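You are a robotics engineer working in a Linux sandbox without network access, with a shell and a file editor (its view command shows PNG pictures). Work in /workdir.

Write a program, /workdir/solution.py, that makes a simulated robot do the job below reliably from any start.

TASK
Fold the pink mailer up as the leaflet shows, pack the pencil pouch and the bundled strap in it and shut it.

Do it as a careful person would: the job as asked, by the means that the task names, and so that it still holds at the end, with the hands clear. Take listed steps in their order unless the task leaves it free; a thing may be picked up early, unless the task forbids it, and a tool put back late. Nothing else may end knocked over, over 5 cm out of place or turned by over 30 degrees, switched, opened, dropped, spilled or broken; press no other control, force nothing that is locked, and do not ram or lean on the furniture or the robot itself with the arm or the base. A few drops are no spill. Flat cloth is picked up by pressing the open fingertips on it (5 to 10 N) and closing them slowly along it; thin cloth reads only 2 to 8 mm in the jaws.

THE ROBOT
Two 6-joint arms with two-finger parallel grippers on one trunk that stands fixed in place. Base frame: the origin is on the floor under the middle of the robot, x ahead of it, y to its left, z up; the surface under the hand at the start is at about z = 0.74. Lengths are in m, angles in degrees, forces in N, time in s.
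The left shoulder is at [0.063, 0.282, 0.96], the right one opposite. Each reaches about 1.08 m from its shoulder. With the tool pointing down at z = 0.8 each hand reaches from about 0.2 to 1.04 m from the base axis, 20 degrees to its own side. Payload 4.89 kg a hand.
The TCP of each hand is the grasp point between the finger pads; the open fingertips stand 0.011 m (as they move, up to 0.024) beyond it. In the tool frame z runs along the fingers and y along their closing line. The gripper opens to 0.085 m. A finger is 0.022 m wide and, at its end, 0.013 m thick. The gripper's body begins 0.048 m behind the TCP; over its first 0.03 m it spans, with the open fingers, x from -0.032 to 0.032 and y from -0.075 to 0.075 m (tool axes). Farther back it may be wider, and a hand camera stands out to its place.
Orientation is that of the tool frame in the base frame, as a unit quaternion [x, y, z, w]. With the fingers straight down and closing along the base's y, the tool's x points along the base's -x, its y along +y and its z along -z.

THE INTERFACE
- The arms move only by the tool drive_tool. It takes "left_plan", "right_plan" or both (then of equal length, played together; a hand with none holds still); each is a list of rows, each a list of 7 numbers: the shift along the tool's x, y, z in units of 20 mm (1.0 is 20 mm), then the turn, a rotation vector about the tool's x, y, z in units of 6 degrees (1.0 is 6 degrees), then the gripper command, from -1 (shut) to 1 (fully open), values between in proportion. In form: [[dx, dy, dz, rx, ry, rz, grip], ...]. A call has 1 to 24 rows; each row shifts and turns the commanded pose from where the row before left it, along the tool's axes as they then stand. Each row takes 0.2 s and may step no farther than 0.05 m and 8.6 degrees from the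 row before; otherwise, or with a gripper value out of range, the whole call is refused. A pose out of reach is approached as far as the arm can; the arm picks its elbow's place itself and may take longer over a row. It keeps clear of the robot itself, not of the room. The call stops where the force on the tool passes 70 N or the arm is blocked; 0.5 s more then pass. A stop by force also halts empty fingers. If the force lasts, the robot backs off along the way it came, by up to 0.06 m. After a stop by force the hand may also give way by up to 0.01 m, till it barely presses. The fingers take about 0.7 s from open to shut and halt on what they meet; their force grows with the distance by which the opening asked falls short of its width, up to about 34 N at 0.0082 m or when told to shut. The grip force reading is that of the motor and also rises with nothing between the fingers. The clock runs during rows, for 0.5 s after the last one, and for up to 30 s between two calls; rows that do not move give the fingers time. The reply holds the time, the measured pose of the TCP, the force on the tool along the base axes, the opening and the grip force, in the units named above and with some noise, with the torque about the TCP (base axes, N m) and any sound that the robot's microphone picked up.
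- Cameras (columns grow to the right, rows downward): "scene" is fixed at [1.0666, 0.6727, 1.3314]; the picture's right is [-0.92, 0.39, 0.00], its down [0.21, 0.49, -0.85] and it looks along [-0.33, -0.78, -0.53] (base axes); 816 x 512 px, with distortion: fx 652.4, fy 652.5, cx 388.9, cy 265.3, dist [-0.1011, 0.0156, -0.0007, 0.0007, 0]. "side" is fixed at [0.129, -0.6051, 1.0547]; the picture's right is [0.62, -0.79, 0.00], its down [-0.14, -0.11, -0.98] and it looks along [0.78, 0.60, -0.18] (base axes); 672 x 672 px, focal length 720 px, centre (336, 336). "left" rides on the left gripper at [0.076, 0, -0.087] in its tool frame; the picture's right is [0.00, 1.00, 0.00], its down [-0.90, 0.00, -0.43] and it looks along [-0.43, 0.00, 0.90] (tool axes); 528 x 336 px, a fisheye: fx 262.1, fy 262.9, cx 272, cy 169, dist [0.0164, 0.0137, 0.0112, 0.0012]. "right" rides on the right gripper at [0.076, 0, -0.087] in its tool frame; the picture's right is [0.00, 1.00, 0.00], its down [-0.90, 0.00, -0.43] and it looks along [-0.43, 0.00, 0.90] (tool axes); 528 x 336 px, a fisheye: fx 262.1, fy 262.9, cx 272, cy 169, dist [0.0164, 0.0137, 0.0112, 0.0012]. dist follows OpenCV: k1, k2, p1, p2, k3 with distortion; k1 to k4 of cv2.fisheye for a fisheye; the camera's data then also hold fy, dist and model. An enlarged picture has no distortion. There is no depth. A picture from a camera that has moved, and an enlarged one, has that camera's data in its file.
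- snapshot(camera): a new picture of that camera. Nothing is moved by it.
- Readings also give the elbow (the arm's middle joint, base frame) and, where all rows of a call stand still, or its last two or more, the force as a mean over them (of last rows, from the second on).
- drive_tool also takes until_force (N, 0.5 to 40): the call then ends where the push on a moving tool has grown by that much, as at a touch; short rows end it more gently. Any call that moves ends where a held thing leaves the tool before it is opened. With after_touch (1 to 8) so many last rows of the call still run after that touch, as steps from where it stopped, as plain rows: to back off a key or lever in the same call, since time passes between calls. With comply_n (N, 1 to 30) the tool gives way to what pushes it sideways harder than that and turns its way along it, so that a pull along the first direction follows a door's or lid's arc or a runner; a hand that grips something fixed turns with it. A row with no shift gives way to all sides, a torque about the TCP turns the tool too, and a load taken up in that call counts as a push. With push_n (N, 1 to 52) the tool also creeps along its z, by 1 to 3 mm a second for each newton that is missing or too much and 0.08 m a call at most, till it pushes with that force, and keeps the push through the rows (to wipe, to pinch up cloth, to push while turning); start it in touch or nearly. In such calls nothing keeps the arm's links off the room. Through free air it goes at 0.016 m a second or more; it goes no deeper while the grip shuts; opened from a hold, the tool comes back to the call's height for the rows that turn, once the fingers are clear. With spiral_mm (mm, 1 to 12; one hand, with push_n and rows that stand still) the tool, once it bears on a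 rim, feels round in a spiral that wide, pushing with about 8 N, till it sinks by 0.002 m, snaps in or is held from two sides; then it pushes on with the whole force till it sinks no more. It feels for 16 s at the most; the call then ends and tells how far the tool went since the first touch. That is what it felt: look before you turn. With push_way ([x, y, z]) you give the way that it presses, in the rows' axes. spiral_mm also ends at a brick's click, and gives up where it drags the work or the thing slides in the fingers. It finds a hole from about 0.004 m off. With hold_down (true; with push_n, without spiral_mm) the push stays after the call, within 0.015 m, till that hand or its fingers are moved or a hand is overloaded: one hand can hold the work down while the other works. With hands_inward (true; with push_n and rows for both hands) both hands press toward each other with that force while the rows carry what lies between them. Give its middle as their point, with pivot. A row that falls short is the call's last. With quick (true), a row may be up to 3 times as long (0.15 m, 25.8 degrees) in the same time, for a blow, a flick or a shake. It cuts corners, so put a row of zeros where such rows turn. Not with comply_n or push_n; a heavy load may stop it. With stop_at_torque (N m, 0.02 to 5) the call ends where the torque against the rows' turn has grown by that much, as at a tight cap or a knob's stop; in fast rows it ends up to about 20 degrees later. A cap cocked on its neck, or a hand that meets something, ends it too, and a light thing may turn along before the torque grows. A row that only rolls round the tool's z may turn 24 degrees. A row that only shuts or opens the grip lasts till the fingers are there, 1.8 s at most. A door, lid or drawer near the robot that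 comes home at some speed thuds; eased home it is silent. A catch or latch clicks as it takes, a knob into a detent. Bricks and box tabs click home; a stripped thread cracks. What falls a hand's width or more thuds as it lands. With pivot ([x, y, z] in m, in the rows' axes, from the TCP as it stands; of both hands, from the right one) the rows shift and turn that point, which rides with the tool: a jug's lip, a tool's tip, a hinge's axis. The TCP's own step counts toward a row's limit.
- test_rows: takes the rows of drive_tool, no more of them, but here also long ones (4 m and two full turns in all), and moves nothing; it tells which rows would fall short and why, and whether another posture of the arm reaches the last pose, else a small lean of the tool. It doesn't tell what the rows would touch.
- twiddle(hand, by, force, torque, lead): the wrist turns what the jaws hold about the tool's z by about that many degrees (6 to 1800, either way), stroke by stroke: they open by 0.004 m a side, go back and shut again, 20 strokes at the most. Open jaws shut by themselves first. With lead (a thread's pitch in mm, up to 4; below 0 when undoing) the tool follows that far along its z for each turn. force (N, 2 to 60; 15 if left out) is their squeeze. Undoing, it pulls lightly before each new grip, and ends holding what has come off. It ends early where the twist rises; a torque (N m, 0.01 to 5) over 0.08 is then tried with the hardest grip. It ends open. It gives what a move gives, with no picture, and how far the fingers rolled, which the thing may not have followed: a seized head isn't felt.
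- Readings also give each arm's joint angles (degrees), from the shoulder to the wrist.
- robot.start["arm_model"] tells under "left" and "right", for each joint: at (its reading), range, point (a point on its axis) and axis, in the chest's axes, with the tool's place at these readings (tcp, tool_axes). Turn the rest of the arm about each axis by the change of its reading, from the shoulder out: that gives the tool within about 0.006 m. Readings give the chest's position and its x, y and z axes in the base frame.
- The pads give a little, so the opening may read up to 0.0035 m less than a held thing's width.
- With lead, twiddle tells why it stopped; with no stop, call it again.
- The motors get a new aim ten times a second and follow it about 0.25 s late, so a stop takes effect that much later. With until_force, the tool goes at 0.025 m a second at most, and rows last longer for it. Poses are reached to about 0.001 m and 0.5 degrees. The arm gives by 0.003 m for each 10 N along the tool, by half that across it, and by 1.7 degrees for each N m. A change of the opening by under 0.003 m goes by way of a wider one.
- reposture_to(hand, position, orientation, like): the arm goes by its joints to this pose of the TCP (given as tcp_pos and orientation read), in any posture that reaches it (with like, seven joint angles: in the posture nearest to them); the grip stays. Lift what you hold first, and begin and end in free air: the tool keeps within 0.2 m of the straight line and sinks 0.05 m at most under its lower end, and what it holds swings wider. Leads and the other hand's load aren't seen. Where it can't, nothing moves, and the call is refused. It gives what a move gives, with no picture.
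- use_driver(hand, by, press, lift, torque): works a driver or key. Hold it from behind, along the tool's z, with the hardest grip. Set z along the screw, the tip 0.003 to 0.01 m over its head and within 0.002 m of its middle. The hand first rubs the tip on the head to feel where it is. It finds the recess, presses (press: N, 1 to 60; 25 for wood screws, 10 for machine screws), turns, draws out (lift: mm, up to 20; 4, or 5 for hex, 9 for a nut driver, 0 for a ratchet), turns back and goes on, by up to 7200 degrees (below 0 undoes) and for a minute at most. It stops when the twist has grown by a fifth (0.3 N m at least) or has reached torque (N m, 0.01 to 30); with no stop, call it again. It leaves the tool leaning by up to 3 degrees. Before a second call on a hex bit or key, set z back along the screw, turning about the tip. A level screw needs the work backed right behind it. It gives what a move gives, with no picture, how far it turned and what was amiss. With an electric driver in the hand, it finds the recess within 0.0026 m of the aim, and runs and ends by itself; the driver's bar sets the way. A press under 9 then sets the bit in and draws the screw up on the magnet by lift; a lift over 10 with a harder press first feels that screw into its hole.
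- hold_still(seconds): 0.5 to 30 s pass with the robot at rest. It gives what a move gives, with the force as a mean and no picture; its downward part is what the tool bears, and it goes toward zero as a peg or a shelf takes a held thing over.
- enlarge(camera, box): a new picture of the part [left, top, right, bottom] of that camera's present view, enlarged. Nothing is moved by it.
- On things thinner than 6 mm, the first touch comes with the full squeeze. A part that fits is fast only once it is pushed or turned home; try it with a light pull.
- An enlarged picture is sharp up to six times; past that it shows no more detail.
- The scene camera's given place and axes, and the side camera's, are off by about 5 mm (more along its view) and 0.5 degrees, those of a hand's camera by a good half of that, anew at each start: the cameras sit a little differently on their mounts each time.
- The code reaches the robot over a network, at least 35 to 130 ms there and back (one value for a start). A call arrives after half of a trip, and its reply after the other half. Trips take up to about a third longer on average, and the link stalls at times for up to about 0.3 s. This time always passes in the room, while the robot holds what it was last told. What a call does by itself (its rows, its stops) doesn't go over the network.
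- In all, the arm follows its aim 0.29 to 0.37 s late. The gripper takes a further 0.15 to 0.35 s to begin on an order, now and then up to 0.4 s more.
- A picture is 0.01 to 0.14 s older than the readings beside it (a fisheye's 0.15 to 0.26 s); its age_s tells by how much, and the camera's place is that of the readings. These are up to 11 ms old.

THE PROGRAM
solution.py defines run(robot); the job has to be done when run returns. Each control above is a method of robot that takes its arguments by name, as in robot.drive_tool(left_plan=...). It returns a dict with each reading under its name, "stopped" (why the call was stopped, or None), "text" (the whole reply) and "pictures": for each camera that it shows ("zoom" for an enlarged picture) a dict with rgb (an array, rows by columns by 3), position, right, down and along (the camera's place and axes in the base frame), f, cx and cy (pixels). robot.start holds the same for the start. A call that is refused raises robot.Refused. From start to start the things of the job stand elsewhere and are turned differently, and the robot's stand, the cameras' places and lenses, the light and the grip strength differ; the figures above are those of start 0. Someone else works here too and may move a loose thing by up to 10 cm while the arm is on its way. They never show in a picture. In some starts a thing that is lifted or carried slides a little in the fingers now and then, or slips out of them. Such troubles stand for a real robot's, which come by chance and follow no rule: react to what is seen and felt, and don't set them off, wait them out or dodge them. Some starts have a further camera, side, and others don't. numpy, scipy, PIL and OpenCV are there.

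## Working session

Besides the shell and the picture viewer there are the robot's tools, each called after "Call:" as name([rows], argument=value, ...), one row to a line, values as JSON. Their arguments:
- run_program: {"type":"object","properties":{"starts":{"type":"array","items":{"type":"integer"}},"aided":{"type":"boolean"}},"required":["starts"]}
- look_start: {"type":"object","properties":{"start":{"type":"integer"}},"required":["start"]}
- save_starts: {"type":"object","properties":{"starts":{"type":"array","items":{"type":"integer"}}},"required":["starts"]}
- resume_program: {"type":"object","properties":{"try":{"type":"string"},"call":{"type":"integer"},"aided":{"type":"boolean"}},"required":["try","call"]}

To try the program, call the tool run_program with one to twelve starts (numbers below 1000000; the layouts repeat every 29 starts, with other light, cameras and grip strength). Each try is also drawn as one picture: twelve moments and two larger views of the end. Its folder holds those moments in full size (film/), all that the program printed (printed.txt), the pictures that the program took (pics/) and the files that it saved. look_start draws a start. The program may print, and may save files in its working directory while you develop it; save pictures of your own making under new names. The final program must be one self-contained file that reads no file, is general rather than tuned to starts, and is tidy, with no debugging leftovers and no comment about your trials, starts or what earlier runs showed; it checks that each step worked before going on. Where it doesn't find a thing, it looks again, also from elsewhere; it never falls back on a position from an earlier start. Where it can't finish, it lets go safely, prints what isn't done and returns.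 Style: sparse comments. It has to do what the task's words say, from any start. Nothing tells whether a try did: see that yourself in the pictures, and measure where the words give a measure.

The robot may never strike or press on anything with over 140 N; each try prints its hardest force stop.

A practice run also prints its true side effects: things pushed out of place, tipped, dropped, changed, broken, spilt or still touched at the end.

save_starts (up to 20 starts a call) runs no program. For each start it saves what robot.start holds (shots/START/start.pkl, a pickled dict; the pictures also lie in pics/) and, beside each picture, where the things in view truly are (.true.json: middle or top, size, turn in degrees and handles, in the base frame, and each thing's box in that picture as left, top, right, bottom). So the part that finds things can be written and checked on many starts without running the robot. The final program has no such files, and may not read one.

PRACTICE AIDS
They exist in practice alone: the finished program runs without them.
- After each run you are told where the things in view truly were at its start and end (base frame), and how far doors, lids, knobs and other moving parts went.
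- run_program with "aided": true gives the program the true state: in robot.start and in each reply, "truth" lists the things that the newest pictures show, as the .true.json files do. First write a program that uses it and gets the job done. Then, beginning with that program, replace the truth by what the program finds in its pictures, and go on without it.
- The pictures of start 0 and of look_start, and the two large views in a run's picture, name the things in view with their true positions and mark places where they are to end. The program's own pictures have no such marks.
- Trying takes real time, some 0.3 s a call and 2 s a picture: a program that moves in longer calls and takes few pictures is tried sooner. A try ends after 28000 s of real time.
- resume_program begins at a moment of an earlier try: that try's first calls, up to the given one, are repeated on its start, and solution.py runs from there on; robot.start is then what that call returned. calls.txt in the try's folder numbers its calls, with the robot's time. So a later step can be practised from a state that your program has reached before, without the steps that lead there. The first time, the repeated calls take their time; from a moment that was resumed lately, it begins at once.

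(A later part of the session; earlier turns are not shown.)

```bash
cd /workdir && cat src/1_geometry.py src/3_vision.py
```

```text
"""Folds the pink mailer, packs the pouch and the strap and shuts the lid.

Lengths are in mm, angles in degrees. The mailer's frame lies under the middle of its base:
X to the right as seen from the robot, Y toward the lid, Z up.
"""
import itertools

import cv2
import numpy as np
from scipy import ndimage
from scipy.spatial.transform import Rotation

SIDE = {'left': -1, 'right': 1}
OTHER = {'left': 'right', 'right': 'left'}
OUTWARD = {'left': 180, 'right': 0}
ACROSS, BACK, UP = np.eye(3)
BENCH = 740.0
FULL = 85.0
PAD = 6.5
CARD = 3.0


class Trouble(Exception):
    pass


def vec(*v):
    return np.array(v, float)


def unit(v):
    return v / np.linalg.norm(v, axis=-1, keepdims=True)


def turn(axis, degrees):
    return cv2.Rodrigues(unit(np.asarray(axis, float)) * np.radians(degrees))[0]


def heading(degrees):
    return vec(np.cos(np.radians(degrees)), np.sin(np.radians(degrees)), 0)


def grid(*axes):
    return np.stack(np.meshgrid(*axes, indexing='ij'), -1).reshape(-1, len(axes)).astype(float)


def tool(camera_to, lean_to=0, lean=0):
    """Fingers down, the hand camera toward one azimuth, the hand leaning toward another."""
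    return turn(heading(lean_to + 90), lean) @ turn(UP, camera_to - 180) @ np.diag([-1., 1, -1])


def from_side(hand, lean):
    """The hand leans to its own side, camera on top."""
    return tool(OUTWARD[hand] + 180, OUTWARD[hand], lean)


def from_front(lean):
    return tool(270, 270, lean)


def tip_reach(gap):
    """How far the fingertips stand beyond the TCP."""
    return np.sqrt(57 ** 2 - (gap / 2 - 6.2) ** 2) - 33


class Pose:
    """TCP place, tool axes and jaw opening."""

    def __init__(self, p, R, gap):
        self.p, self.R, self.gap = np.asarray(p, float), R, gap

    @classmethod
    def of_tip(cls, point, R, gap=0, x=0, y=0):
        return cls(point - R @ vec(x, y, tip_reach(gap)), R, gap)

    @classmethod
    def of_paddle(cls, point, R, toward):
        """The shut fingers, with the edge of their tip that leads that way at the point."""
        lead = np.clip(8 * R.T @ toward, -1, 1)
        return cls.of_tip(point, R, 0, 11 * lead[0], PAD * lead[1])

    @classmethod
    def of_finger(cls, point, R, gap, toward):
        """The open finger on that side, with the inner edge of its tip at the point."""
        return cls.of_tip(point, R, gap, 0, gap / 2 * np.sign(R[:, 1] @ toward))

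    def tip(self):
        return self.p + self.R[:, 2] * tip_reach(self.gap)

    def shifted(self, by):
        return Pose(self.p + by, self.R, self.gap)

    def back(self, by):
        return self.shifted(-by * self.R[:, 2])

    def raised(self, height):
        return self.shifted(UP * max(0, height - self.tip()[2]))

    def turned(self, point, axis, degrees):
        Q = turn(axis, degrees)
        return Pose(point + Q @ (self.p - point), Q @ self.R, self.gap)

    def jaws(self, gap):
        return Pose(self.p, self.R, gap)

    def loaded(self, force, torque):
        """The aim at which the yielding arm stands here under this load."""
        give = self.R @ (vec(.15, .15, .3) * (self.R.T @ force))
        twist = Rotation.from_rotvec(-np.radians(1.7) * np.asarray(torque)).as_matrix()
        return Pose(self.p - give, twist @ self.R, self.gap)


class Frame:
    """An upright frame in the base frame."""

    def __init__(self, x, y, yaw, z=BENCH):
        self.o, self.yaw, self.R = vec(x, y, z), yaw, turn(UP, yaw)

    def out(self, thing):
        if isinstance(thing, Pose):
            return Pose(self.out(thing.p), self.R @ thing.R, thing.gap)
        return self.o + thing @ self.R.T

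    def into(self, thing):
        if isinstance(thing, Pose):
            return Pose(self.into(thing.p), self.R.T @ thing.R, thing.gap)
        return (thing - self.o) @ self.R

    def apart(self, other):
        """How far a point 100 mm from the origin may lie from its place in the other frame."""
        return np.linalg.norm((self.o - other.o)[:2]) + 100 * np.linalg.norm(self.R[:, 0] - other.R[:, 0])


def placed(points, places, z):
    """The points in the base frame for each of the places (x, y, yaw)."""
    spin = np.exp(1j * np.radians(places[:, 2:]))
    flat = (points[:, 0] + 1j * points[:, 1]) * spin + places[:, :1] + 1j * places[:, 1:2]
    return np.stack([flat.real, flat.imag, np.broadcast_to(z + points[:, 2], flat.shape)], -1)


class Panel:
    """A panel of the flat blank. It extends one way from its crease, which lies so far that way from the origin."""

    def __init__(self, parent, way, crease, corners):
        self.parent, self.way = parent, way
        self.pivot, self.axis = crease * way + UP * CARD / 2, np.cross(way, UP)
        corners = np.array([(x, y, CARD / 2) for x, y in corners])
        following = np.roll(corners, -1, 0)
        sense = np.sign(np.cross(corners, following)[:, 2].sum())
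        rim, along = [], []
        for a, b in zip(corners, following):
            n = int(np.linalg.norm(b - a) / 6) + 1
            rim += [a + (b - a) * (i + .5) / n for i in range(n)]
            along += [sense * unit(b - a)] * n
        self.rim, self.along = np.array(rim), np.array(along)
        self.outward = np.cross(self.along, UP)


def blank():
    def both(*half):
        return list(half) + [(-x, y) for x, y in reversed(half)]

    def flip(corners, kx, ky=1):
        return [(kx * x, ky * y) for x, y in corners]

    panels = {
        'base': Panel(None, BACK, 0, both((90.8, -54), (90.8, 54))),
        'front': Panel('base', -BACK, 54, both((4, -103), (9, -107), (10.5, -112.8), (87.5, -112.8), (87.5, -54))),
        'back': Panel('base', BACK, 54, both((87.5, 54), (87.5, 113.6))),
        'lid': Panel('back', BACK, 113.6, both((79.3, 113.6), (79.3, 217.6))),
        'tuck': Panel('lid', BACK, 217.6, both((74.5, 217.6), (74.5, 250), (72, 260), (64.5, 267.5), (54.5, 270)))}
    ear = [(87.5, 56), (131, 56), (136, 60), (136, 94), (112, 109), (87.5, 111)]
    wing = [(79.3, 115.5), (94, 120), (110, 133), (122, 148), (128.5, 160), (128.5, 192.5), (79.3, 210)]
    for hand, k in SIDE.items():
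        for name, parent, crease, corners in (
                ('front ear', 'front', 87.5, flip(ear, 1, -1)),
                ('back ear', 'back', 87.5, ear),
                ('wing', 'lid', 79.3, wing),
                ('outer', 'base', 90.8, [(90.8, -55), (149.8, -55), (149.8, 55), (90.8, 55)]),
                ('top', hand + ' outer', 149.8, [(149.8, -51.3), (156.7, -51.3), (156.7, 51.3), (149.8, 51.3)]),
                ('inner', hand + ' top', 156.7, [(156.7, -51.3), (215.2, -48), (215.2, 48), (156.7, 51.3)])):
            panels[hand + ' ' + name] = Panel(parent, k * ACROSS, crease, flip(corners, k))
    return panels


PANELS = blank()
OWNER = np.concatenate([[name] * len(panel.rim) for name, panel in PANELS.items()])


class Mailer:
    """Where the mailer stands and how far each crease is folded."""

    def __init__(self, frame, angles=None):
        self.frame, self.angle = frame, dict(angles or dict.fromkeys(PANELS, 0.))

    def folded(self, angles):
        return Mailer(self.frame, {**self.angle, **angles})

    def motion(self, name):
        """The turn and shift that take a panel from the flat blank to where it is."""
        panel = PANELS[name]
        if panel.parent is None:
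            return np.eye(3), np.zeros(3)
        R, shift = self.motion(panel.parent)
        Q = turn(panel.axis, self.angle[name])
        return R @ Q, shift + R @ (panel.pivot - Q @ panel.pivot)

    def point(self, name, out, aside, above=-CARD / 2):
        """A point so far out from a panel's crease, by default on the outer face; aside is its X or Y when flat."""
        panel = PANELS[name]
        R, shift = self.motion(name)
        return shift + R @ (panel.pivot + out * panel.way + aside * np.abs(panel.axis) + above * UP)

    def pushing(self, name, angle, out, aside, R):
        """The shut fingers on the outer face of a panel that is folded so far."""
        bent = self.folded({name: angle})
        return Pose.of_paddle(bent.point(name, out, aside), R, bent.motion(name)[0] @ UP)

    def rim(self):
        """Points round every panel, with the directions along the rim and away from the panel."""
        parts = []
        for name, panel in PANELS.items():
            R, shift = self.motion(name)
            parts.append(np.stack([panel.rim @ R.T + shift, panel.along @ R.T, panel.outward @ R.T]))
        return np.concatenate(parts, 1)


class Picture:
    """A picture of a hand camera. The mount is that camera's error: a shift and a turn in its own axes."""

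    def __init__(self, data, mount):
        self.data, self.mount = data, mount
        self.place, self.axes = 1000 * vec(*data['position']), np.array([data[k] for k in ('right', 'down', 'along')])
        red, green, blue = cv2.split(cv2.GaussianBlur(data['rgb'].astype(np.float32), (0, 0), .7) + 5)
        self.light, self.redness = np.maximum(red, green), red - green
        self.colour = np.dstack([np.log(red / green).clip(-.35, .3), np.log(blue / green).clip(-.45, .45)])
        self.lit = np.maximum(self.light, blue) > .42 * np.percentile(self.light, 85)
        self.card = self.lit & (self.colour[..., 1] > -.17) & (red < 2 * green) & ((red > 1.04 * green) | (red > 250))
        self.colour[self.lit & ~self.card, 0] = self.colour[self.lit & ~self.card, 0].clip(None, .04)

    def project(self, points, mount=None):
        mount, data = self.mount if mount is None else mount, self.data
        d = ((points - self.place) @ self.axes.T - mount[:3]) @ cv2.Rodrigues(np.radians(mount[3:]))[0]
        radius = np.hypot(d[..., 0], d[..., 1]) + 1e-9
        angle = np.arctan2(radius, d[..., 2]).clip(None, 1.5)
        scale = angle * np.polyval([*data['dist'][::-1], 1], angle ** 2) / radius
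        return d[..., :2] * scale[..., None] * (data['f'], data['fy']) + (data['cx'], data['cy'])

    @staticmethod
    def read(image, pixels):
        """The image at the nearest pixels; zero outside it."""
        u, v = np.moveaxis(np.rint(pixels).astype(int), -1, 0)
        inside = (u >= 0) & (u < image.shape[1]) & (v >= 0) & (v < image.shape[0])
        values = image[v * inside, u * inside]
        values[~inside] = 0
        return values

    def match(self, points, colours, places, z):
        """For each place, how well the picture's colours at the points go with the given ones."""
        scores = []
        for some in np.array_split(places, len(places) * len(points) // 300000 + 1):
            pixels = self.project(placed(points, some, z))
            weight = self.read(self.lit, pixels)[..., None]
            count = weight.sum(1, keepdims=True) + 1e-6
            seen, wanted = (weight * (c - (weight * c).sum(1, keepdims=True) / count)
                            for c in (self.read(self.colour, pixels), colours))
            noise = .04 ** 2 * len(points)
            scores.append((seen * wanted).sum((1, 2)) / np.sqrt(((seen ** 2).sum((1, 2)) + noise) * spread(colours)))
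        return np.concatenate(scores)

    def shape(self, pixels):
        """The mask of the mailer whose rim falls on these pixels."""
        mask = np.zeros(self.lit.shape, np.uint8)
        for name in PANELS:
            cv2.fillPoly(mask, [np.rint(16 * pixels[OWNER == name]).astype(np.int32)], 1, shift=4)
        return mask > 0

    def likeness(self, mailer):
        mask = self.shape(self.project(mailer.frame.out(mailer.rim()[0])))
        return np.corrcoef(np.r_[mask[self.lit], 0, 1], np.r_[self.colour[self.lit, 0], 0, 0])[0, 1]

    def outline(self, mailer):
        """The rim points on the mailer's silhouette: their numbers, pixels and outward normals."""
        points, along, outward = mailer.rim()
        face, sight = np.cross(outward, along), unit(mailer.frame.into(self.place) - points)
        facing = np.sum(face * sight, 1)
        far_side = np.sum(outward * sight, 1) < 0
        middle, ahead, beyond, edge = (self.project(mailer.frame.out(points + d)) for d in (
            0, along, outward, face * (CARD / 2 * np.sign(facing) * far_side)[:, None]))
        normal = unit((ahead - middle)[:, ::-1] * (1, -1) + 1e-9)
        normal *= np.sign(np.sum(normal * (beyond - middle), 1))[:, None]
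        mask = self.shape(middle)
        keep = (np.abs(facing) > .2) & self.read(mask, middle - 4 * normal) & self.read(self.lit, middle - 4 * normal)
        for by in (2.5, 5):
            keep &= ~self.read(mask, middle + by * normal) & self.read(np.ones_like(mask), middle + by * normal)
        return np.flatnonzero(keep), edge[keep], normal[keep]

    def edges(self, pixels, normal, reach):
        """How far along each normal the card ends, and whether it does within the reach."""
        steps = np.arange(-reach - 3, reach + 3.1, .5)
        line = pixels[:, None] + steps[:, None] * normal[:, None]
        profile = ndimage.map_coordinates(self.redness, [line[..., 1], line[..., 0]], order=1, mode='nearest')
        drop = -ndimage.gaussian_filter1d(profile, 2, order=1) * self.read(self.card, line - 3 * normal[:, None])
        best = np.argmax((drop / (1 + .5 * (steps / reach) ** 2))[:, 6:-6], 1) + 6
        before, peak, after = (drop[np.arange(len(best)), best + i] for i in (-1, 0, 1))
        found = (peak > 1.5) & (peak >= before) & (peak >= after)
        return steps[best] + .25 * (after - before) / (2 * peak - before - after).clip(1e-6) * found, found


def spread(colours):
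    return np.sum((colours - colours.mean(0)) ** 2)


MAT, PINK, GREY, BLUE, TAN, STRIPE = np.array([(-.22, -.15), (.22, .03), (0, -.05), (-.33, .4), (.03, -.17), (.24, .13)])


def search(pictures, points, colours, middle, reach, step, z):
    """The best place (x, y, yaw) for a pattern of coloured points, and its score."""
    step = np.array(step, float)
    places = middle + grid(*(s * np.arange(-(r // s), r // s + 1) for r, s in zip(reach, step)))
    for _ in range(4):
        scores = np.max([picture.match(points, colours, places, z) for picture in pictures], 0)
        best, step = places[np.argsort(-scores)[:8]], step / 2
        places = np.unique((best[:, None] + grid(*[range(-2, 3)] * 3) * step).reshape(-1, 3), axis=0)
    return best[0], scores.max()


def locate(mailer, pictures, middle, reach):
    """The mailer, folded as it is, at the place where its silhouette fits best."""
    points, _, outward = mailer.rim()
    keep = np.unique(np.concatenate([picture.outline(mailer)[0] for picture in pictures]))
    if not any(mailer.angle.values()) or len(keep) < 40:
        inside = np.linalg.norm((points + 12 * outward)[:, None] - points, axis=2).min(1) < 8
        keep = np.flatnonzero(~inside)
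    keep = keep[::len(keep) // 60 + 1]
    pattern = np.vstack([points[keep] - 13 * outward[keep], points[keep] + 13 * outward[keep]])
    colours = np.repeat([PINK, MAT], len(keep), 0)
    place, _ = search(pictures, pattern, colours, middle, reach, (18, 18, 8), mailer.frame.o[2])
    return Mailer(Frame(*place, mailer.frame.o[2]), mailer.angle)


def fit(mailer, pictures, doubt, mounts=()):
    """Lays the silhouette on the card's edges. Doubt tells by how much each crease's angle may be off.

    Returns the mailer and, for the worst picture, the share of the silhouette that fits. Given mounts are adjusted.
    """
    names, frame = list(doubt), mailer.frame
    prior = np.r_[frame.o[:2], frame.yaw, [mailer.angle[name] for name in names], np.zeros(6 * len(mounts))]
    sigma = np.r_[20, 20, 10, list(doubt.values()), ([2] * 3 + [.3] * 3) * len(mounts)]

    def build(values):
        for mount, error in zip(mounts, values[3 + len(names):].reshape(-1, 6)):
            mount[:] = error
        return Mailer(Frame(*values[:3], frame.o[2]), {**mailer.angle, **dict(zip(names, values[3:]))})

    def depths(values, outlines):
        model = build(values)
        points = model.frame.out(model.rim()[0])
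        return np.concatenate([np.sum(picture.project(points[keep]) * normal, 1)
                               for picture, (keep, _, normal) in zip(pictures, outlines)])

    values = prior.copy()
    for reach in (14, 12, 9, 6, 4, 3, 2):
        model = build(values)
        outlines = [picture.outline(model) for picture in pictures]
        edges = [picture.edges(pixels, normal, reach) for picture, (_, pixels, normal) in zip(pictures, outlines)]
        miss, found = (np.concatenate(part) for part in zip(*edges))
        here = depths(values, outlines)
        J = np.transpose([depths(values + change, outlines) - here for change in .1 * np.eye(len(values))]) / .1
        change = np.zeros(len(values))
        for scale in np.array([1, .5, .3, .3, .3]) * reach:
            weighted = J.T * found / (1 + ((miss - J @ change) / scale) ** 2) ** 2
            change = np.linalg.solve(weighted @ J + np.diag(sigma ** -2.), weighted @ miss + (prior - values) / sigma ** 2)
        values = values + change
    return build(values), min(np.sum(found & (np.abs(miss) < 1.5)) / max(len(miss), 40) for miss, found in edges)
```

```bash
cd /workdir && cat dev/core.py
```

```text
import numpy as np
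from scipy.spatial.transform import Rotation

HANDS = ('left', 'right')
UP = np.array([0., 0., 1.])
FULL = 85.0   # jaw opening, mm
PAD = 6.5     # pad thickness
CARD = 3.0


class Trouble(Exception):
    pass


def vec(*v):
    return np.array(v, float)


def unit(v):
    return np.asarray(v, float) / np.linalg.norm(v)


def turn(axis, degrees):
    return Rotation.from_rotvec(unit(axis) * np.radians(degrees)).as_matrix()


def heading(degrees):
    return vec(np.cos(np.radians(degrees)), np.sin(np.radians(degrees)), 0)


def tool(camera_to, lean_to=0, lean=0):
    """Fingers down, the hand camera toward one azimuth, the hand leaning toward another."""
    return turn(heading(lean_to + 90), lean) @ turn(UP, camera_to - 180) @ np.diag([-1., 1, -1])


def tip_reach(gap):
    """How far the fingertips stand beyond the TCP."""
    return np.sqrt(57 ** 2 - (max(gap, 0) / 2 - 6.2) ** 2) - 33


class Pose:
    """TCP place (mm), tool axes, and the jaw opening asked for."""

    def __init__(self, p, R, gap):
        self.p, self.R, self.gap = np.asarray(p, float), R, gap

    @classmethod
    def of_tip(cls, point, R, gap=0, x=0, y=0):
        return cls(point - R @ vec(x, y, tip_reach(gap)), R, gap)

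    def tip(self):
        return self.p + self.R[:, 2] * tip_reach(self.gap)

    def shifted(self, by):
        return Pose(self.p + by, self.R, self.gap)

    def back(self, by):
        return self.shifted(-by * self.R[:, 2])

    def turned(self, point, axis, degrees):
        Q = turn(axis, degrees)
        return Pose(point + Q @ (self.p - point), Q @ self.R, self.gap)

    def jaws(self, gap):
        return Pose(self.p, self.R, gap)

    def loaded(self, force, torque):
        """The aim at which the yielding arm stands here under this load."""
        give = self.R @ (vec(.15, .15, .3) * (self.R.T @ force))
        twist = Rotation.from_rotvec(-np.radians(1.7) * np.asarray(torque)).as_matrix()
        return Pose(self.p - give, twist @ self.R, self.gap)

    def pressing(self, point, newtons):
        return self.loaded(UP * newtons, np.cross(point - self.p, UP * newtons) / 1000)


class Frame:
    """An upright frame in the base frame."""

    def __init__(self, origin, yaw):
        self.o, self.yaw, self.R = np.asarray(origin, float), yaw, turn(UP, yaw)

    def out(self, thing):
        if isinstance(thing, Pose):
            return Pose(self.out(thing.p), self.R @ thing.R, thing.gap)
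        return self.o + np.asarray(thing) @ self.R.T

    def into(self, thing):
        if isinstance(thing, Pose):
            return Pose(self.into(thing.p), self.R.T @ thing.R, thing.gap)
        return (np.asarray(thing) - self.o) @ self.R


class Linkage:
    """Kinematics of one arm, from the model that the robot gives."""
    JOINTS = [0, 1, 3, 4, 5, 6]

    def __init__(self, start, hand):
        model = start['arm_model'][hand]
        chest, axes = 1000 * vec(*start['chest position']), np.array(start['chest axes'])
        self.home = np.array(model['at'])[self.JOINTS]
        self.low, self.high = np.array(model['range'])[self.JOINTS].T
        self.points = chest + 1000 * np.array(model['point'])[self.JOINTS] @ axes
        self.axes = np.array([unit(a) for a in np.array(model['axis'])[self.JOINTS] @ axes])
        self.tcp = chest + 1000 * np.array(model['tcp']) @ axes
        self.tool = Rotation.from_matrix((np.array(model['tool_axes']) @ axes).T).as_matrix()

    def forward(self, q):
        """TCP, tool axes, and each joint's point and axis."""
        spins = Rotation.from_rotvec(self.axes * np.radians(q - self.home)[:, None]).as_matrix()
        R, shift, points, axes = np.eye(3), np.zeros(3), [], []
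        for point, axis, spin in zip(self.points, self.axes, spins):
            points.append(R @ point + shift)
            axes.append(R @ axis)
            R = R @ spin
            shift = points[-1] - R @ point
        return R @ self.tcp + shift, R @ self.tool, np.array(points), np.array(axes)

    def follow(self, q, pose):
        """The joint angles after going straight to the pose, limits aside; None if out of reach."""
        for _ in range(60):
            p, R, points, axes = self.forward(q)
            miss = np.r_[pose.p - p, 200 * Rotation.from_matrix(pose.R @ R.T).as_rotvec()]
            size = np.linalg.norm(miss)
            if size < 0.5:
                return q
            J = np.vstack([np.cross(axes, p - points).T, 200 * axes.T])
            change = np.degrees(J.T @ np.linalg.solve(J @ J.T + 25 * np.eye(6), miss * min(1, 70 / size)))
            q = q + change * min(1, 20 / np.abs(change).max())
        return None

    def posture(self, pose):
        """Joint angles for the pose with the elbow up and the wrist as at the start."""
        down = self.tool[:, 2]
        swing = Rotation.align_vectors([pose.R[:, 2]], [down])[0].as_matrix()
        q = self.follow(self.home, Pose(pose.p, swing @ self.tool, 0))
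        q = q if q is None else self.follow(q, pose)
        if q is not None:
            q[5] = (q[5] + 180) % 360 - 180
        return q

    def allows(self, q, margin=3):
        return q is not None and bool(np.all(q > self.low + margin) and np.all(q < self.high - margin))


class Arms:
    """Moves the hands through poses in the base frame and keeps track of their aims."""

    def __init__(self, robot):
        self.robot, self.reply, self.heard = robot, robot.start, ''
        self.aim = {}
        self.linkage = {hand: Linkage(robot.start, hand) for hand in HANDS}
        for hand in HANDS:
            self.rebase(hand, self.gap(hand) if self.gap(hand) > 6 else 0)

    def gap(self, hand):
        return min(FULL, 1000 * self.reply[hand + '_opening'])

    def force(self, hand):
        return vec(*self.reply.get(hand + '_mean force', self.reply[hand + '_wrist_force']))

    def pose(self, hand):
        R = Rotation.from_quat(self.reply[hand + '_orientation']).as_matrix()
        return Pose(1000 * vec(*self.reply[hand + '_tcp_pos']), R, self.gap(hand))

    def joints(self, hand):
        return np.array(self.reply[hand + '_joint angles'])[Linkage.JOINTS]

    def across(self, hand, start, goal):
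        """Poses from start to goal: the fingertips go straight, the wrist turns within its limits."""
        arm = self.linkage[hand]
        a, b = arm.posture(start), arm.posture(goal)
        if a is None or not arm.allows(b):
            raise Trouble('the %s hand cannot reach its place' % hand)
        n = int(np.abs(b - a)[3:].max() / 30) + 1
        return [Pose.of_tip(start.tip() + t * (goal.tip() - start.tip()), arm.forward(a + t * (b - a))[1], goal.gap)
                for t in np.arange(1, n) / n] + [goal]

    def rebase(self, hand, gap=None):
        now = self.pose(hand).jaws(self.aim[hand].gap if gap is None else gap)
        if np.linalg.norm(self.force(hand)) > 2:
            now = now.loaded(self.force(hand), self.reply[hand + '_torque'])
        self.aim[hand] = now

    def rows(self, paths, step, swing):
        at = {hand: self.aim[hand] for hand in paths}
        rows = {hand: [] for hand in paths}
        for goals in zip(*paths.values()):
            legs = {hand: (goal.p - at[hand].p, Rotation.from_matrix(at[hand].R.T @ goal.R).as_rotvec(), goal)
                    for hand, goal in zip(paths, goals)}
            n = max(max(np.linalg.norm(shift) / step, np.degrees(np.linalg.norm(spin)) / swing)
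                    for shift, spin, _ in legs.values())
            n = max(1, int(np.ceil(n)))
            for hand, (shift, spin, goal) in legs.items():
                R = at[hand].R
                for gap in np.linspace(at[hand].gap, goal.gap, n + 1)[1:]:
                    grip = np.clip(2 * gap / FULL - 1, -1, 1)
                    rows[hand].append([float(v) for v in (*(R.T @ shift / n / 20), *(np.degrees(spin) / n / 6), grip)])
                    R = R @ Rotation.from_rotvec(spin / n).as_matrix()
                at[hand] = goal
        return rows

    def move(self, paths, step=40, swing=8, **options):
        """Returns why the move was stopped, or None."""
        rows = self.rows(paths, step, swing)
        plain = not options
        if plain:
            rows = {hand: plan + [[0.] * 6 + plan[-1][6:]] for hand, plan in rows.items()}
        for first in range(0, len(next(iter(rows.values()))), 24):
            plans = {hand + '_plan': plan[first:first + 24] for hand, plan in rows.items()}
            self.reply = self.robot.drive_tool(**plans, **options)
            self.heard += str(self.reply.get('heard', ''))
            if self.reply['stopped']:
                for hand, plan in rows.items():
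                    self.rebase(hand, (plan[first:first + 24][-1][6] + 1) * FULL / 2)
                return self.reply['stopped']
        for hand, path in paths.items():
            self.aim[hand] = path[-1]
            if plain and np.linalg.norm(self.force(hand)) < 2.5:
                self.aim[hand] = self.pose(hand).jaws(path[-1].gap)
        return None

    def wait(self, seconds=0.5):
        self.reply = self.robot.hold_still(seconds=seconds)
```

```bash
cd /workdir && cat dev/rig.py dev/st.py dev/x3.py
```

```text
np.set_printoptions(precision=1,suppress=True,linewidth=160)
class Rig(Arms):
    def __init__(s,robot):
        if 'arm_model' not in robot.start: robot.start['arm_model']=MODEL
        super().__init__(robot); s.cams={}; s.known={}; s.frame()
    def T(s):
        T={t['name'].replace('pink mailer ',''):t for t in s.reply['truth']}; s.known.update(T); return T
    def frame(s):
        T=s.T(); m=T['pink mailer']; a=m['yaw']
        if 'left outer wall' in T and 'right outer wall' in T:
            d=np.array(T['right outer wall']['pivot'])-T['left outer wall']['pivot']; a=np.degrees(np.arctan2(d[1],d[0]))
        s.F=Frame([m['centre'][0]*1000,m['centre'][1]*1000,740],a)
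    def ang(s,n): s.T(); return s.known[n]['now']
    def at(s,h): return s.F.into(s.aim[h])
    def real(s,h): return s.F.into(s.pose(h))
    def go(s,h,*way,**kw):
        return s.both({h:way},**kw)
    def both(s,paths,loose=False,**kw):
        st=s.move({h:[s.F.out(p) for p in w] for h,w in paths.items()},**kw)
        if 'until_force' in kw: return st
        if st and 'left the tool' in st and 'push_n' not in kw: print('  (lost)'); return s.both({h:w[-1:] for h,w in paths.items()},**kw)
        if st and 'push_n' in kw: print('  stop',str(st)[:100]); return st
        if st: print('  STOP',str(st)[:200]); s.log('abort'); raise SystemExit
        if 'push_n' in kw: return
        for h in paths:
            e=np.linalg.norm(s.pose(h).p-s.F.out(paths[h][-1]).p)
            if e>4 and not loose: print('  ! off',h,'%.1f'%e,s.force(h),s.reply['text'][-200:] if e>15 else '')
            if e>15 and not loose: s.log('abort'); raise SystemExit
    def push(s,h,n,*way,to=-UP,hold=True,**kw):
        if hold: kw['hold_down']=True
        return s.go(h,*way,push_n=n,push_way=[float(v) for v in s.aim[h].R.T@s.F.R@to],**kw)
    def pin(s,h,pose,n):
        s.go(h,pose.shifted(UP*8)); s.go(h,pose.shifted(-UP*6),until_force=3,step=3); s.push(h,n,*[s.at(h)]*4)
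    def lift(s,h,by=60):
        s.rebase(h); s.go(h,s.at(h).shifted(UP*by),loose=True)
    def high(s,h,pose,z=170,**kw):
        a=s.at(h); up=lambda p:p.shifted(UP*max(0,z-p.tip()[2]))
        s.go(h,up(a),*[s.F.into(p) for p in s.across(h,s.F.out(up(a)),s.F.out(up(pose)))],**kw)
    def grip(s,h,gap): s.go(h,s.at(h).jaws(gap))
    def log(s,tag,h=None):
        T=s.T(); m=T.get('pink mailer',s.known['pink mailer'])
        a=' '.join('%s=%.0f'%(''.join(w[0] for w in n.split()),t['now']) for n,t in T.items() if 'now' in t and abs(t['now'])>2.5)
        f=''.join(' %s %s w%.1f g%.0f F%s'%(k[0],s.real(k).tip(),s.gap(k),s.reply[k+'_grasp_force'],s.F.R.T@s.force(k)) for k in ([h] if h else HANDS))
        snd=s.heard; s.heard=''
        print('%s t%.0f%s | box %s y%.0f t%s | %s %s'%(tag,s.reply['time'],f,s.F.into(np.array(m['centre'])*1000).round(0),m['yaw'],m.get('tilt'),a,snd or ''))
    def zoom(s,cam,at=(0,0,30),size=300):
        if cam not in s.cams: s.cams[cam]=s.robot.start.get('pictures',{}).get(cam) or s.robot.snapshot(camera=cam)['pictures'][cam]
        c=s.cams[cam]
        if cam in HANDS:
            p=s.pose(cam); c=dict(c,position=p.p/1000+p.R@[.076,0,-.087],right=p.R@[0,1,0],down=p.R@[-.9,0,-.43],along=p.R@[-.43,0,.9])
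        d=s.F.out(at)/1000-c['position']; z=d@c['along']
        u,v=c['cx']+c['f']*(d@c['right'])/z,c['cy']+c['f']*(d@c['down'])/z
        if cam in HANDS:
            q=np.array([u-c['cx'],v-c['cy']])/c['f']; n=np.linalg.norm(q); u,v=q/n*np.arctan(n)*c['f']+[c['cx'],c['cy']]; z=np.linalg.norm(d)
        H,W=c['rgb'].shape[:2]; w=c['f']*size/1000/z/2; hh=w*H/W
        s.robot.enlarge(camera=cam,box=[int(max(0,u-w)),int(max(0,v-hh)),int(min(W,u+w)),int(min(H,v+hh))])

def paddle(point,R,toward,gap=0):
    """Pose whose tip corner/edge that leads in the direction `toward` lies at point."""
    d=R.T@unit(toward)
    return Pose.of_tip(point,R,gap,x=11*np.clip(d[0]*8,-1,1),y=(gap/2+PAD)*np.clip(d[1]*8,-1,1))
MODEL={'left': {'at': [-4.25, -0.05, 0.0, 112.15, 112.1, 90.0, -4.26], 'range': [[-170.0, 170.0], [-95.0, 112.0], [0.0, 0.0], [2.0, 164.0], [-66.0, 273.0], [-170.0, 170.0], [-175.0, 175.0]], 'point': [[0.06, 0.42, 0.0], [0.0702, 0.2824, 0.0], [0.0702, 0.2824, 0.0], [0.0602, 0.413, 0.425], [0.4224, 0.4399, 0.2775], [0.4318, 0.3133, 0.2775], [0.5315, 0.3207, 0.1775]], 'axis': [[0.0, 0.0, -1.0], [-0.0741, 0.9972, 0.0], [0.0, 0.0, 0.0], [-0.0741, 0.9972, 0.0], [0.0741, -0.9972, 0.0], [0.9972, 0.0741, 0.0], [0.0, 0.0, 1.0]], 'slides': [False, False, False, False, False, False, False], 'tcp': [0.5315, 0.3207, 0.0354], 'tool_axes': [[-1.0, 0.0002, 0.0], [0.0002, 1.0, 0.0], [0.0, 0.0, -1.0]]}, 'right': {'at': [12.19, 11.4, 0.0, 96.14, 107.53, 89.95, 12.19], 'range': [[-170.0, 170.0], [-95.0, 112.0], [0.0, 0.0], [2.0, 164.0], [-66.0, 273.0], [-170.0, 170.0], [-175.0, 175.0]], 'point': [[0.06, -0.42, 0.0], [0.0309, -0.2851, 0.0], [0.0309, -0.2851, 0.0], [0.1406, -0.3954, 0.4166], [0.506, -0.3165, 0.2985], [0.4791, -0.1923, 0.2985], [0.5769, -0.1712, 0.1984]], 'axis': [[0.0, 0.0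, 1.0], [-0.2112, 0.9774, 0.0], [0.0, 0.0, 0.0], [-0.2112, 0.9774, 0.0], [0.2112, -0.9774, 0.0], [-0.9774, -0.2112, 0.0002], [-0.0004, 0.0007, -1.0]], 'slides': [False, False, False, False, False, False, False], 'tcp': [0.5768, -0.171, 0.0564], 'tool_axes': [[-1.0, -0.0001, 0.0004], [-0.0001, 1.0, 0.0007], [-0.0004, 0.0007, -1.0]]}}
def tab(s,B,tag):
    o,t,i=[s.ang(B+n) for n in (' outer wall',' wall top',' inner wall')]; a=np.radians(np.cumsum([o,t,i]))
    X,Z=vec(90.8,1.5)+vec(59,6.85,60.2)@np.c_[np.cos(a),np.sin(a)]
    F=s.F; s.frame(); p=s.real(B).tip(); f=s.F.R.T@s.force(B); s.F=F
    print(tag,p,'w%.1f g%.0f'%(s.gap(B),s.reply[B+'_grasp_force']),f,[o,t,i],'tab %.1f %.1f'%(X,Z),s.heard); s.heard=''

X_,Y_=vec(1,0,0),vec(0,1,0)
def fwall(X,a,r,n=1.5):
    a=np.radians(a); return vec(X,-54,1.5)+r*vec(0,-np.cos(a),np.sin(a))+n*vec(0,-np.sin(a),-np.cos(a))
def bwall(X,a,r,n=1.5):
    return fwall(X,a,r,n)*[1,-1,1]
def reframe(s):
    s.frame()
def front(s,A='left',B='right',X=35):
    pa=paddle(vec(-10,40,3),tool(135,135,33),-UP)
    R=tool(0,-90,4); near=lambda p,w=FULL:Pose.of_tip(p,R,w,y=w/2)
    pb=near(vec(X,-119,.45))
    s.high(A,pa); s.pin(A,pa,30); s.high(B,pb)
    for N,aa in ((12,(5,10,15,20,25)),(10,(5,10,15,20,25,30,35,40))):
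        s.frame()
        s.go(B,pb.shifted(UP*8)); s.go(B,pb.shifted(-UP*.5),step=3)
        s.push(B,N,*[s.at(B)]*5,to=Y_)
        p=s.at(B); a0=s.ang('front wall')
        s.push(B,N,*[p.shifted(fwall(X,a+a0,58.8)-fwall(X,a0,58.8)) for a in aa],to=Y_,step=3); s.log('lift',B)
        s.rebase(B)
        if N==12: s.go(B,s.at(B).shifted(vec(0,-14,-8)),loose=True)
    s.frame()
    def sweep(a):
        if a<=90: return near(fwall(X,a,58.8)-UP*14,np.interp(a,(55,90),(60,30)))
        return near(fwall(X,a,45),30)
    s.go(B,*[sweep(a) for a in (60,70,80,90,100,110,120,130,137,143)],step=8); s.log('over',B)
    s.go(B,*[sweep(a) for a in (130,115,100,90)]); s.lift(A,30); s.go(A,s.at(A).shifted(vec(-120,0,130))); s.frame()
    g=Pose.of_tip(vec(X,-54,32),tool(0),0)
    s.go(B,g.jaws(30)); s.go(B,g); s.log('pinch',B)
def carry(s,h,to):
    g=s.at(h); tilt=lambda p:p.turned(vec(0,270,0),X_,-14)
    s.go(h,tilt(g),step=10,swing=4); s.wait(1); s.log('tilted',h)
    s.F=to; s.go(h,tilt(g),step=15,swing=3); s.go(h,g,step=10); s.wait(1); s.log('carried',h)
def back(s,A='right',B='left'):
    g=s.at(A)
    s.go(A,g.turned(vec(215,50,0),vec(-145,215,0),16),step=10,swing=4); s.log('rolled',A)
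    R=tool(0,180,52)
    push=lambda a,r=187:Pose.of_tip(bwall(-63,a,r,0)+(vec(0,0,-14)*np.cos(np.radians(min(a,90)))+bwall(0,a,0,10)-bwall(0,a,0,0)),R,0)
    p=Pose.of_tip(vec(-60,238,12),R,0); s.high(B,p.shifted(-X_*70)); s.go(B,p.shifted(-X_*70),p); s.log('under',B)
    s.go(A,g,swing=4,step=10); s.grip(A,60); s.go(A,s.at(A).shifted(UP*60)); s.log('rests'); assert s.T()['pink mailer']['centre'][2]<.755
    pa=paddle(vec(45,-20,3),tool(270,0,20),-UP)
    s.high(A,pa,z=100); s.go(A,pa.shifted(UP*25)); s.go(A,pa.shifted(UP*2),step=5); s.push(A,25,*[s.at(A)]*5); s.log('pinned'); s.frame()
    s.go(B,*[push(a) for a in range(15,86,10)],step=25); s.log('85',B)
    s.go(B,*[push(a) for a in (75,65,55,45,40)]); s.log('free',B)
    s.lift(A,90); s.frame(); pa=paddle(vec(143,-12,3),tool(0,0,27),-UP)
    s.high(A,pa,z=100); s.pin(A,pa,25)
    s.go(B,*[push(a) for a in range(45,136,10)],step=25); s.log('135',B)
    s.go(B,pressb(133,180,-50),pressb(133),step=15); s.log('slid',B)
    overb(s,A,B)
R2=tool(0,90,20); pressb=lambda a,r=50,X=-20:Pose.of_tip(bwall(X,a,r),R2,0,y=PAD*np.sign((R2.T@-Y_)[1]))
def overb(s,A,B):
    s.go(B,*[pressb(a) for a in (150,158,166,174,180)],step=4,loose=True); s.log('over',B)
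    s.go(B,pressb(140),Pose.of_tip(vec(-20,65,50),tool(0,90,12)),Pose.of_tip(vec(-20,150,60),tool(0)),Pose.of_tip(vec(-170,140,130),tool(0)),loose=True); s.log('free',B)
    s.lift(A,100); s.log('free')
SIDE={'right':1,'left':-1}; OTHER={'right':'left','left':'right'}
def hold(s,A,a=87):
    k=SIDE[A]; s.frame(); out=90-90*k
    g=Pose.of_tip(vec(30*k,-54,32),tool(out+180,out,30),0).turned(vec(0,-54,1.5),X_,90-a)
    s.high(A,g.jaws(60),z=130); s.frame(); s.go(A,g.jaws(60).back(50),g.jaws(60)); s.go(A,g,step=3); s.go(A,g); s.frame(); s.log('hold',A)
def release(s,A):
    s.go(A,s.at(A).jaws(50),loose=True); s.go(A,s.at(A).back(60),s.at(A).back(60).shifted(vec(SIDE[A]*80,0,80)))
def ears(s,B):
    k=SIDE[B]; out=90-90*k; R=tool(out+180,out,50)
    for j in (1,-1):
        def at(e,r=31 if j>0 else 27):
            u=vec(k*np.cos(np.radians(e)),-j*np.sin(np.radians(e)),0); n=vec(k*np.sin(np.radians(e)),j*np.cos(np.radians(e)),0)
            c=vec(k*87.5,j*54,24)+r*u+1.5*n
            return Pose.of_tip(c,R,0,x=11,y=PAD*np.clip((R.T@-n)[1]*4,-1,1))
        p=at(0).shifted(vec(-k*5,48,0) if j>0 else vec(0,-22,0))
        s.high(B,p.back(70),z=120); s.go(B,p.back(70),p); pass
        s.go(B,*[at(e) for e in range(0,91,15)],step=10); pass
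        s.go(B,*[at(e) for e in (105,120,135,145)],step=10); pass
        s.go(B,at(120),at(95),at(95).shifted(X_*k*45),at(95).shifted(X_*k*45).back(50)); s.log('free',B)
def clasp(s,A):
    k=SIDE[A]; B=OTHER[A]; R=tool(270,270,25); bw=s.ang('back wall')
    s.go(B,s.at(B).turned(vec(0,-54,1.5),X_,s.ang('front wall')-bw-3),swing=2,loose=True)
    g=Pose.of_tip(vec(k*87.5,6.5,22),R,0); w=g.shifted(X_*k*7).jaws(50)
    s.high(A,w.back(70),z=120); s.go(A,w.back(70),w); s.go(A,g,step=2); s.go(A,g); s.log('clasp',A)
    release(s,B); z=s.real(A).p[2]-(85-bw)/1.1; print('bw',bw)
    for i in range(12):
        s.go(A,s.at(A).shifted(-UP*np.clip(s.real(A).p[2]-z,1,3)),step=3,loose=True); print(' %.1f %.1f %.1f'%(s.at(A).p[2]-z,s.real(A).p[2]-z,s.force(A)[2]),end=';')
        if s.real(A).p[2]<z+.7: break
    s.log('pressed',A)
    s.go(A,s.at(A).shifted(-.35*s.F.R.T@-s.force(A)),loose=True); s.log('eased',A)
def side(s,B,pivot=215,rise=8):
    k=SIDE[B]; A=OTHER[B]; out=90-90*k; g=s.at(A)
    s.go(A,g.turned(vec(-k*pivot,0,0),Y_,-k*rise),step=5)
    def on(X,Z,a,L,spin):
        n=vec(-k*np.sin(np.radians(a)),0,np.cos(np.radians(a))); R=turn(heading(out+90),L)@tool(out+180+k*spin)
        return paddle(vec(k*X,-5,Z)-1.5*n,R,n)
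    arc=lambda a,L,spin,r=83:on(90.7+r*np.cos(np.radians(a)),1.5+r*np.sin(np.radians(a)),a,L,spin)
    p=arc(15,55,0); s.high(B,p.shifted(X_*k*50),z=90); s.go(B,p.shifted(X_*k*50),p); pass
    s.both({A:[g],B:[arc(26,55,0)]},step=6,loose=True); s.log('down',B)
    s.go(B,arc(35,55,0),arc(45,55,0),step=12); s.log('45',B); s.go(B,arc(55,52,0),arc(65,46,20),arc(75,40,45),arc(85,34,70),arc(92,30,90,90),step=12); s.log('90',B)
    for f,L in ((20,28),(40,22),(60,12),(80,0),(95,-10)):
        t=np.radians(min(f,90)); a=np.radians(f)
        s.go(B,on(90.7-6.9*np.sin(t)-40*np.sin(a),60.6+6.9*np.cos(t)+40*np.cos(a),90+f,L,90),step=8)
        if f>90: s.log('f%d'%f,B)
def roll(s,B):
    k=SIDE[B]; out=90-90*k
    def tip(X,Z,L,gap=0,Y=-5,F=0):
        R=turn(heading(out+90),L)@tool(270,270,F)
        return Pose.of_tip(vec(k*X,Y,Z),R,gap,y=(gap/2)*np.sign((R.T@(-k*X_))[1]))
    s.go(B,*[tip(44,59,-12,w) for w in (0,8,16,24,32,40,48,56,62)])
    s.go(B,*[tip(*p) for p in ((44,48,-5,55),(48,38,0,46),(51,26,0,43),(54,15,0,39),(63,15,0,30),(70,16,0,23),(76,18,0,17))],step=10,loose=True); s.log('closed',B)
    P=lambda X,Z,w,F=42,Y=26:Pose.of_tip(vec(k*X,Y,Z),tool(270,270,F),w)
    s.frame(); s.go(B,P(85,24,17,20,10),P(86,26,17),loose=True); s.frame(); s.heard=''
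    for Z in (11,7,3):
        s.go(B,P(86,Z,17),loose=True,step=4); tab(s,B,'down')
        s.go(B,P(87.5,Z,6),loose=True); tab(s,B,'squeeze')
        s.go(B,P(87.5,Z,13),loose=True); ok='click' in s.heard; tab(s,B,'open')
        if ok: break
    s.push(B,45,*[s.at(B)]*8); tab(s,B,'push'); s.rebase(B)
    s.go(B,P(87.5,24,13),loose=True); s.go(B,s.at(B).jaws(40),loose=True); s.go(B,s.at(B).shifted(UP*80),loose=True); s.log('up',B)
class Lid:
    def __init__(s,bw,phi):
        s.H=vec(0,54+59.6*np.cos(np.radians(bw)),1.5+59.6*np.sin(np.radians(bw))); s.phi=phi
        s.u=vec(0,np.cos(np.radians(phi)),np.sin(np.radians(phi))); s.n=vec(0,-s.u[2],s.u[1]); s.Q=turn(X_,phi-90)
    def at(s,X,along,d=0): return s.H+X_*X+along*s.u+d*s.n
    def flap(s,root,out,e,r):
        c,n=np.cos(np.radians(e)),np.sin(np.radians(e)); push=s.n*c-out*n
        return root+r*(out*c+s.n*n)-1.5*push,push
    def tuck(s,X,e,r): return s.flap(s.at(X,104),s.u,e,r)
    def wing(s,k,e,r,along=55): return s.flap(s.at(k*79.3,along),k*X_,e,r)
def lid(s): s.frame(); return Lid(s.ang('back wall'),s.ang('back wall')+s.ang('lid'))
def lidlog(s,tag,h):
    T=s.T(); F=s.F; s.frame(); f=s.F.R.T@s.force(h); b=F.into(s.F.o); y=s.F.yaw-F.yaw; s.F=F
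    print(tag,f,'box',b[:2],'%.1f t%s'%(y,T['pink mailer'].get('tilt')),' '.join('%s=%.0f'%(''.join(w[0] for w in n.split()),T[n]['now']) for n in ('back wall','front wall','lid','tuck flap','left lid wing','right lid wing') if n in T),s.heard); s.heard=''
def holdlid(s,A):
    k=SIDE[A]; out=90-90*k; L=lid(s)
    g=Pose.of_tip(L.at(k*60,65),L.Q@tool(out+180,out,60),0); w=g.jaws(60)
    s.high(A,w.back(110),z=150); s.go(A,w.back(110),w); s.go(A,g,step=3); s.go(A,g); lidlog(s,'lid held',A); return L
def tuck(s,B,L,top=132):
    k=SIDE[B]; out=90-90*k; R=L.Q@tool(out+180,out,20)
    def at(e,r=42):
        p,n=L.tuck(k*10,e,r); return paddle(p,R,n)
    p=at(0).shifted(-L.n*20); s.high(B,p,z=250); s.go(B,p,at(0))
    for ee in ((15,30),(45,60,75,90),(105,120,top)):
        s.go(B,*[at(e) for e in ee],step=10,loose=True); lidlog(s,'tuck %d'%ee[-1],B)
    s.go(B,at(110),at(90),at(70),at(70).back(50),loose=True); lidlog(s,'free',B)
def wing(s,B,L,tops=(150,160,170)):
    k=SIDE[B]; out=90-90*k
    def at(e,r=38):
        R=L.Q@turn(UP,-k*np.interp(e,(90,150),(0,30)))@tool(out+180,out,60)
        p,n=L.wing(k,e,r,52); return paddle(p,R,n)
    p=at(0).shifted(-L.n*20); s.high(B,p.back(60),z=200); s.go(B,p.back(60),p,at(0))
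    for ee in ((15,30),(45,60,75,90),(105,120,135),*[(e,) for e in tops]):
        s.go(B,*[at(e) for e in ee],step=10,loose=True); lidlog(s,'wing %d'%ee[-1],B)
    s.go(B,at(140),at(120),at(100),at(80),at(80).back(60),loose=True); lidlog(s,'free',B)
def holdwall(s,A):
    k=SIDE[A]; s.frame(); g=Pose.of_tip(vec(k*87.4,-13,38),tool(270,270,42),0); w=g.jaws(40)
    s.high(A,w.back(70),z=120); s.go(A,w.back(70),w); s.go(A,g,step=3); s.go(A,g); s.log('wall',A)
def shut(s,B,A,W=42):
    k=SIDE[B]; out=90-90*k; L0=lid(s); bw=s.ang('back wall'); X=k*22
    def far(phi,along,lean,gap=FULL):
        R=tool(out,270,lean); return Pose.of_tip(Lid(bw,phi).at(X,along,-1.5),R,gap,y=gap/2*np.sign(R[1,1]))
    def roof(phi,e,lean):
        L=Lid(bw,phi); p=L.tuck(X,e,0)[0]; d=L.tuck(X,e,1)[0]-p; across=turn(X_,lean)@Y_
        along,r=np.linalg.solve(np.c_[L.u,-d][1:],(p-L.at(X,0,-1.5)+W*across)[1:])
        return far(phi,along,lean,W)
    p=roof(L0.phi,108,L0.phi-90); s.high(B,p.back(70).shifted(Y_*4),z=240); s.go(B,p.back(70).shifted(Y_*4),p.back(30).shifted(Y_*3)); s.go(B,p,step=5,loose=True); lidlog(s,'caught',B)
    s.go(B,*[roof(f,108,l) for f,l in ((92,0),(100,2),(110,5),(122,8))],step=8,loose=True); lidlog(s,'122',B)
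    s.go(A,s.at(A).jaws(36)); s.go(A,s.at(A).back(90),s.at(A).back(90).shifted(X_*-k*120)); lidlog(s,'alone',B)
    s.go(B,roof(132,108,10),roof(142,108,13),step=8,loose=True); lidlog(s,'142',B)
    s.go(B,roof(150,107,15),roof(158,105,16),step=5,loose=True); lidlog(s,'in',B)
    s.go(B,far(159,70,12,55),far(160,70,10),loose=True); lidlog(s,'open',B)
    s.go(B,far(168,70,5),far(175,70,0),step=5,loose=True); lidlog(s,'175',B)
    s.go(B,far(180,70,0),step=5,loose=True); lidlog(s,'180',B)
    s.go(B,far(185,70,0),step=5,loose=True); lidlog(s,'185',B)
    s.lift(B,90); lidlog(s,'up',B); s.wait(10); lidlog(s,'10s',B)

def run(robot):
    s=Rig(robot); s.log('start'); shut(s,'left','right')
    s.zoom('scene',(0,0,40),350)
```

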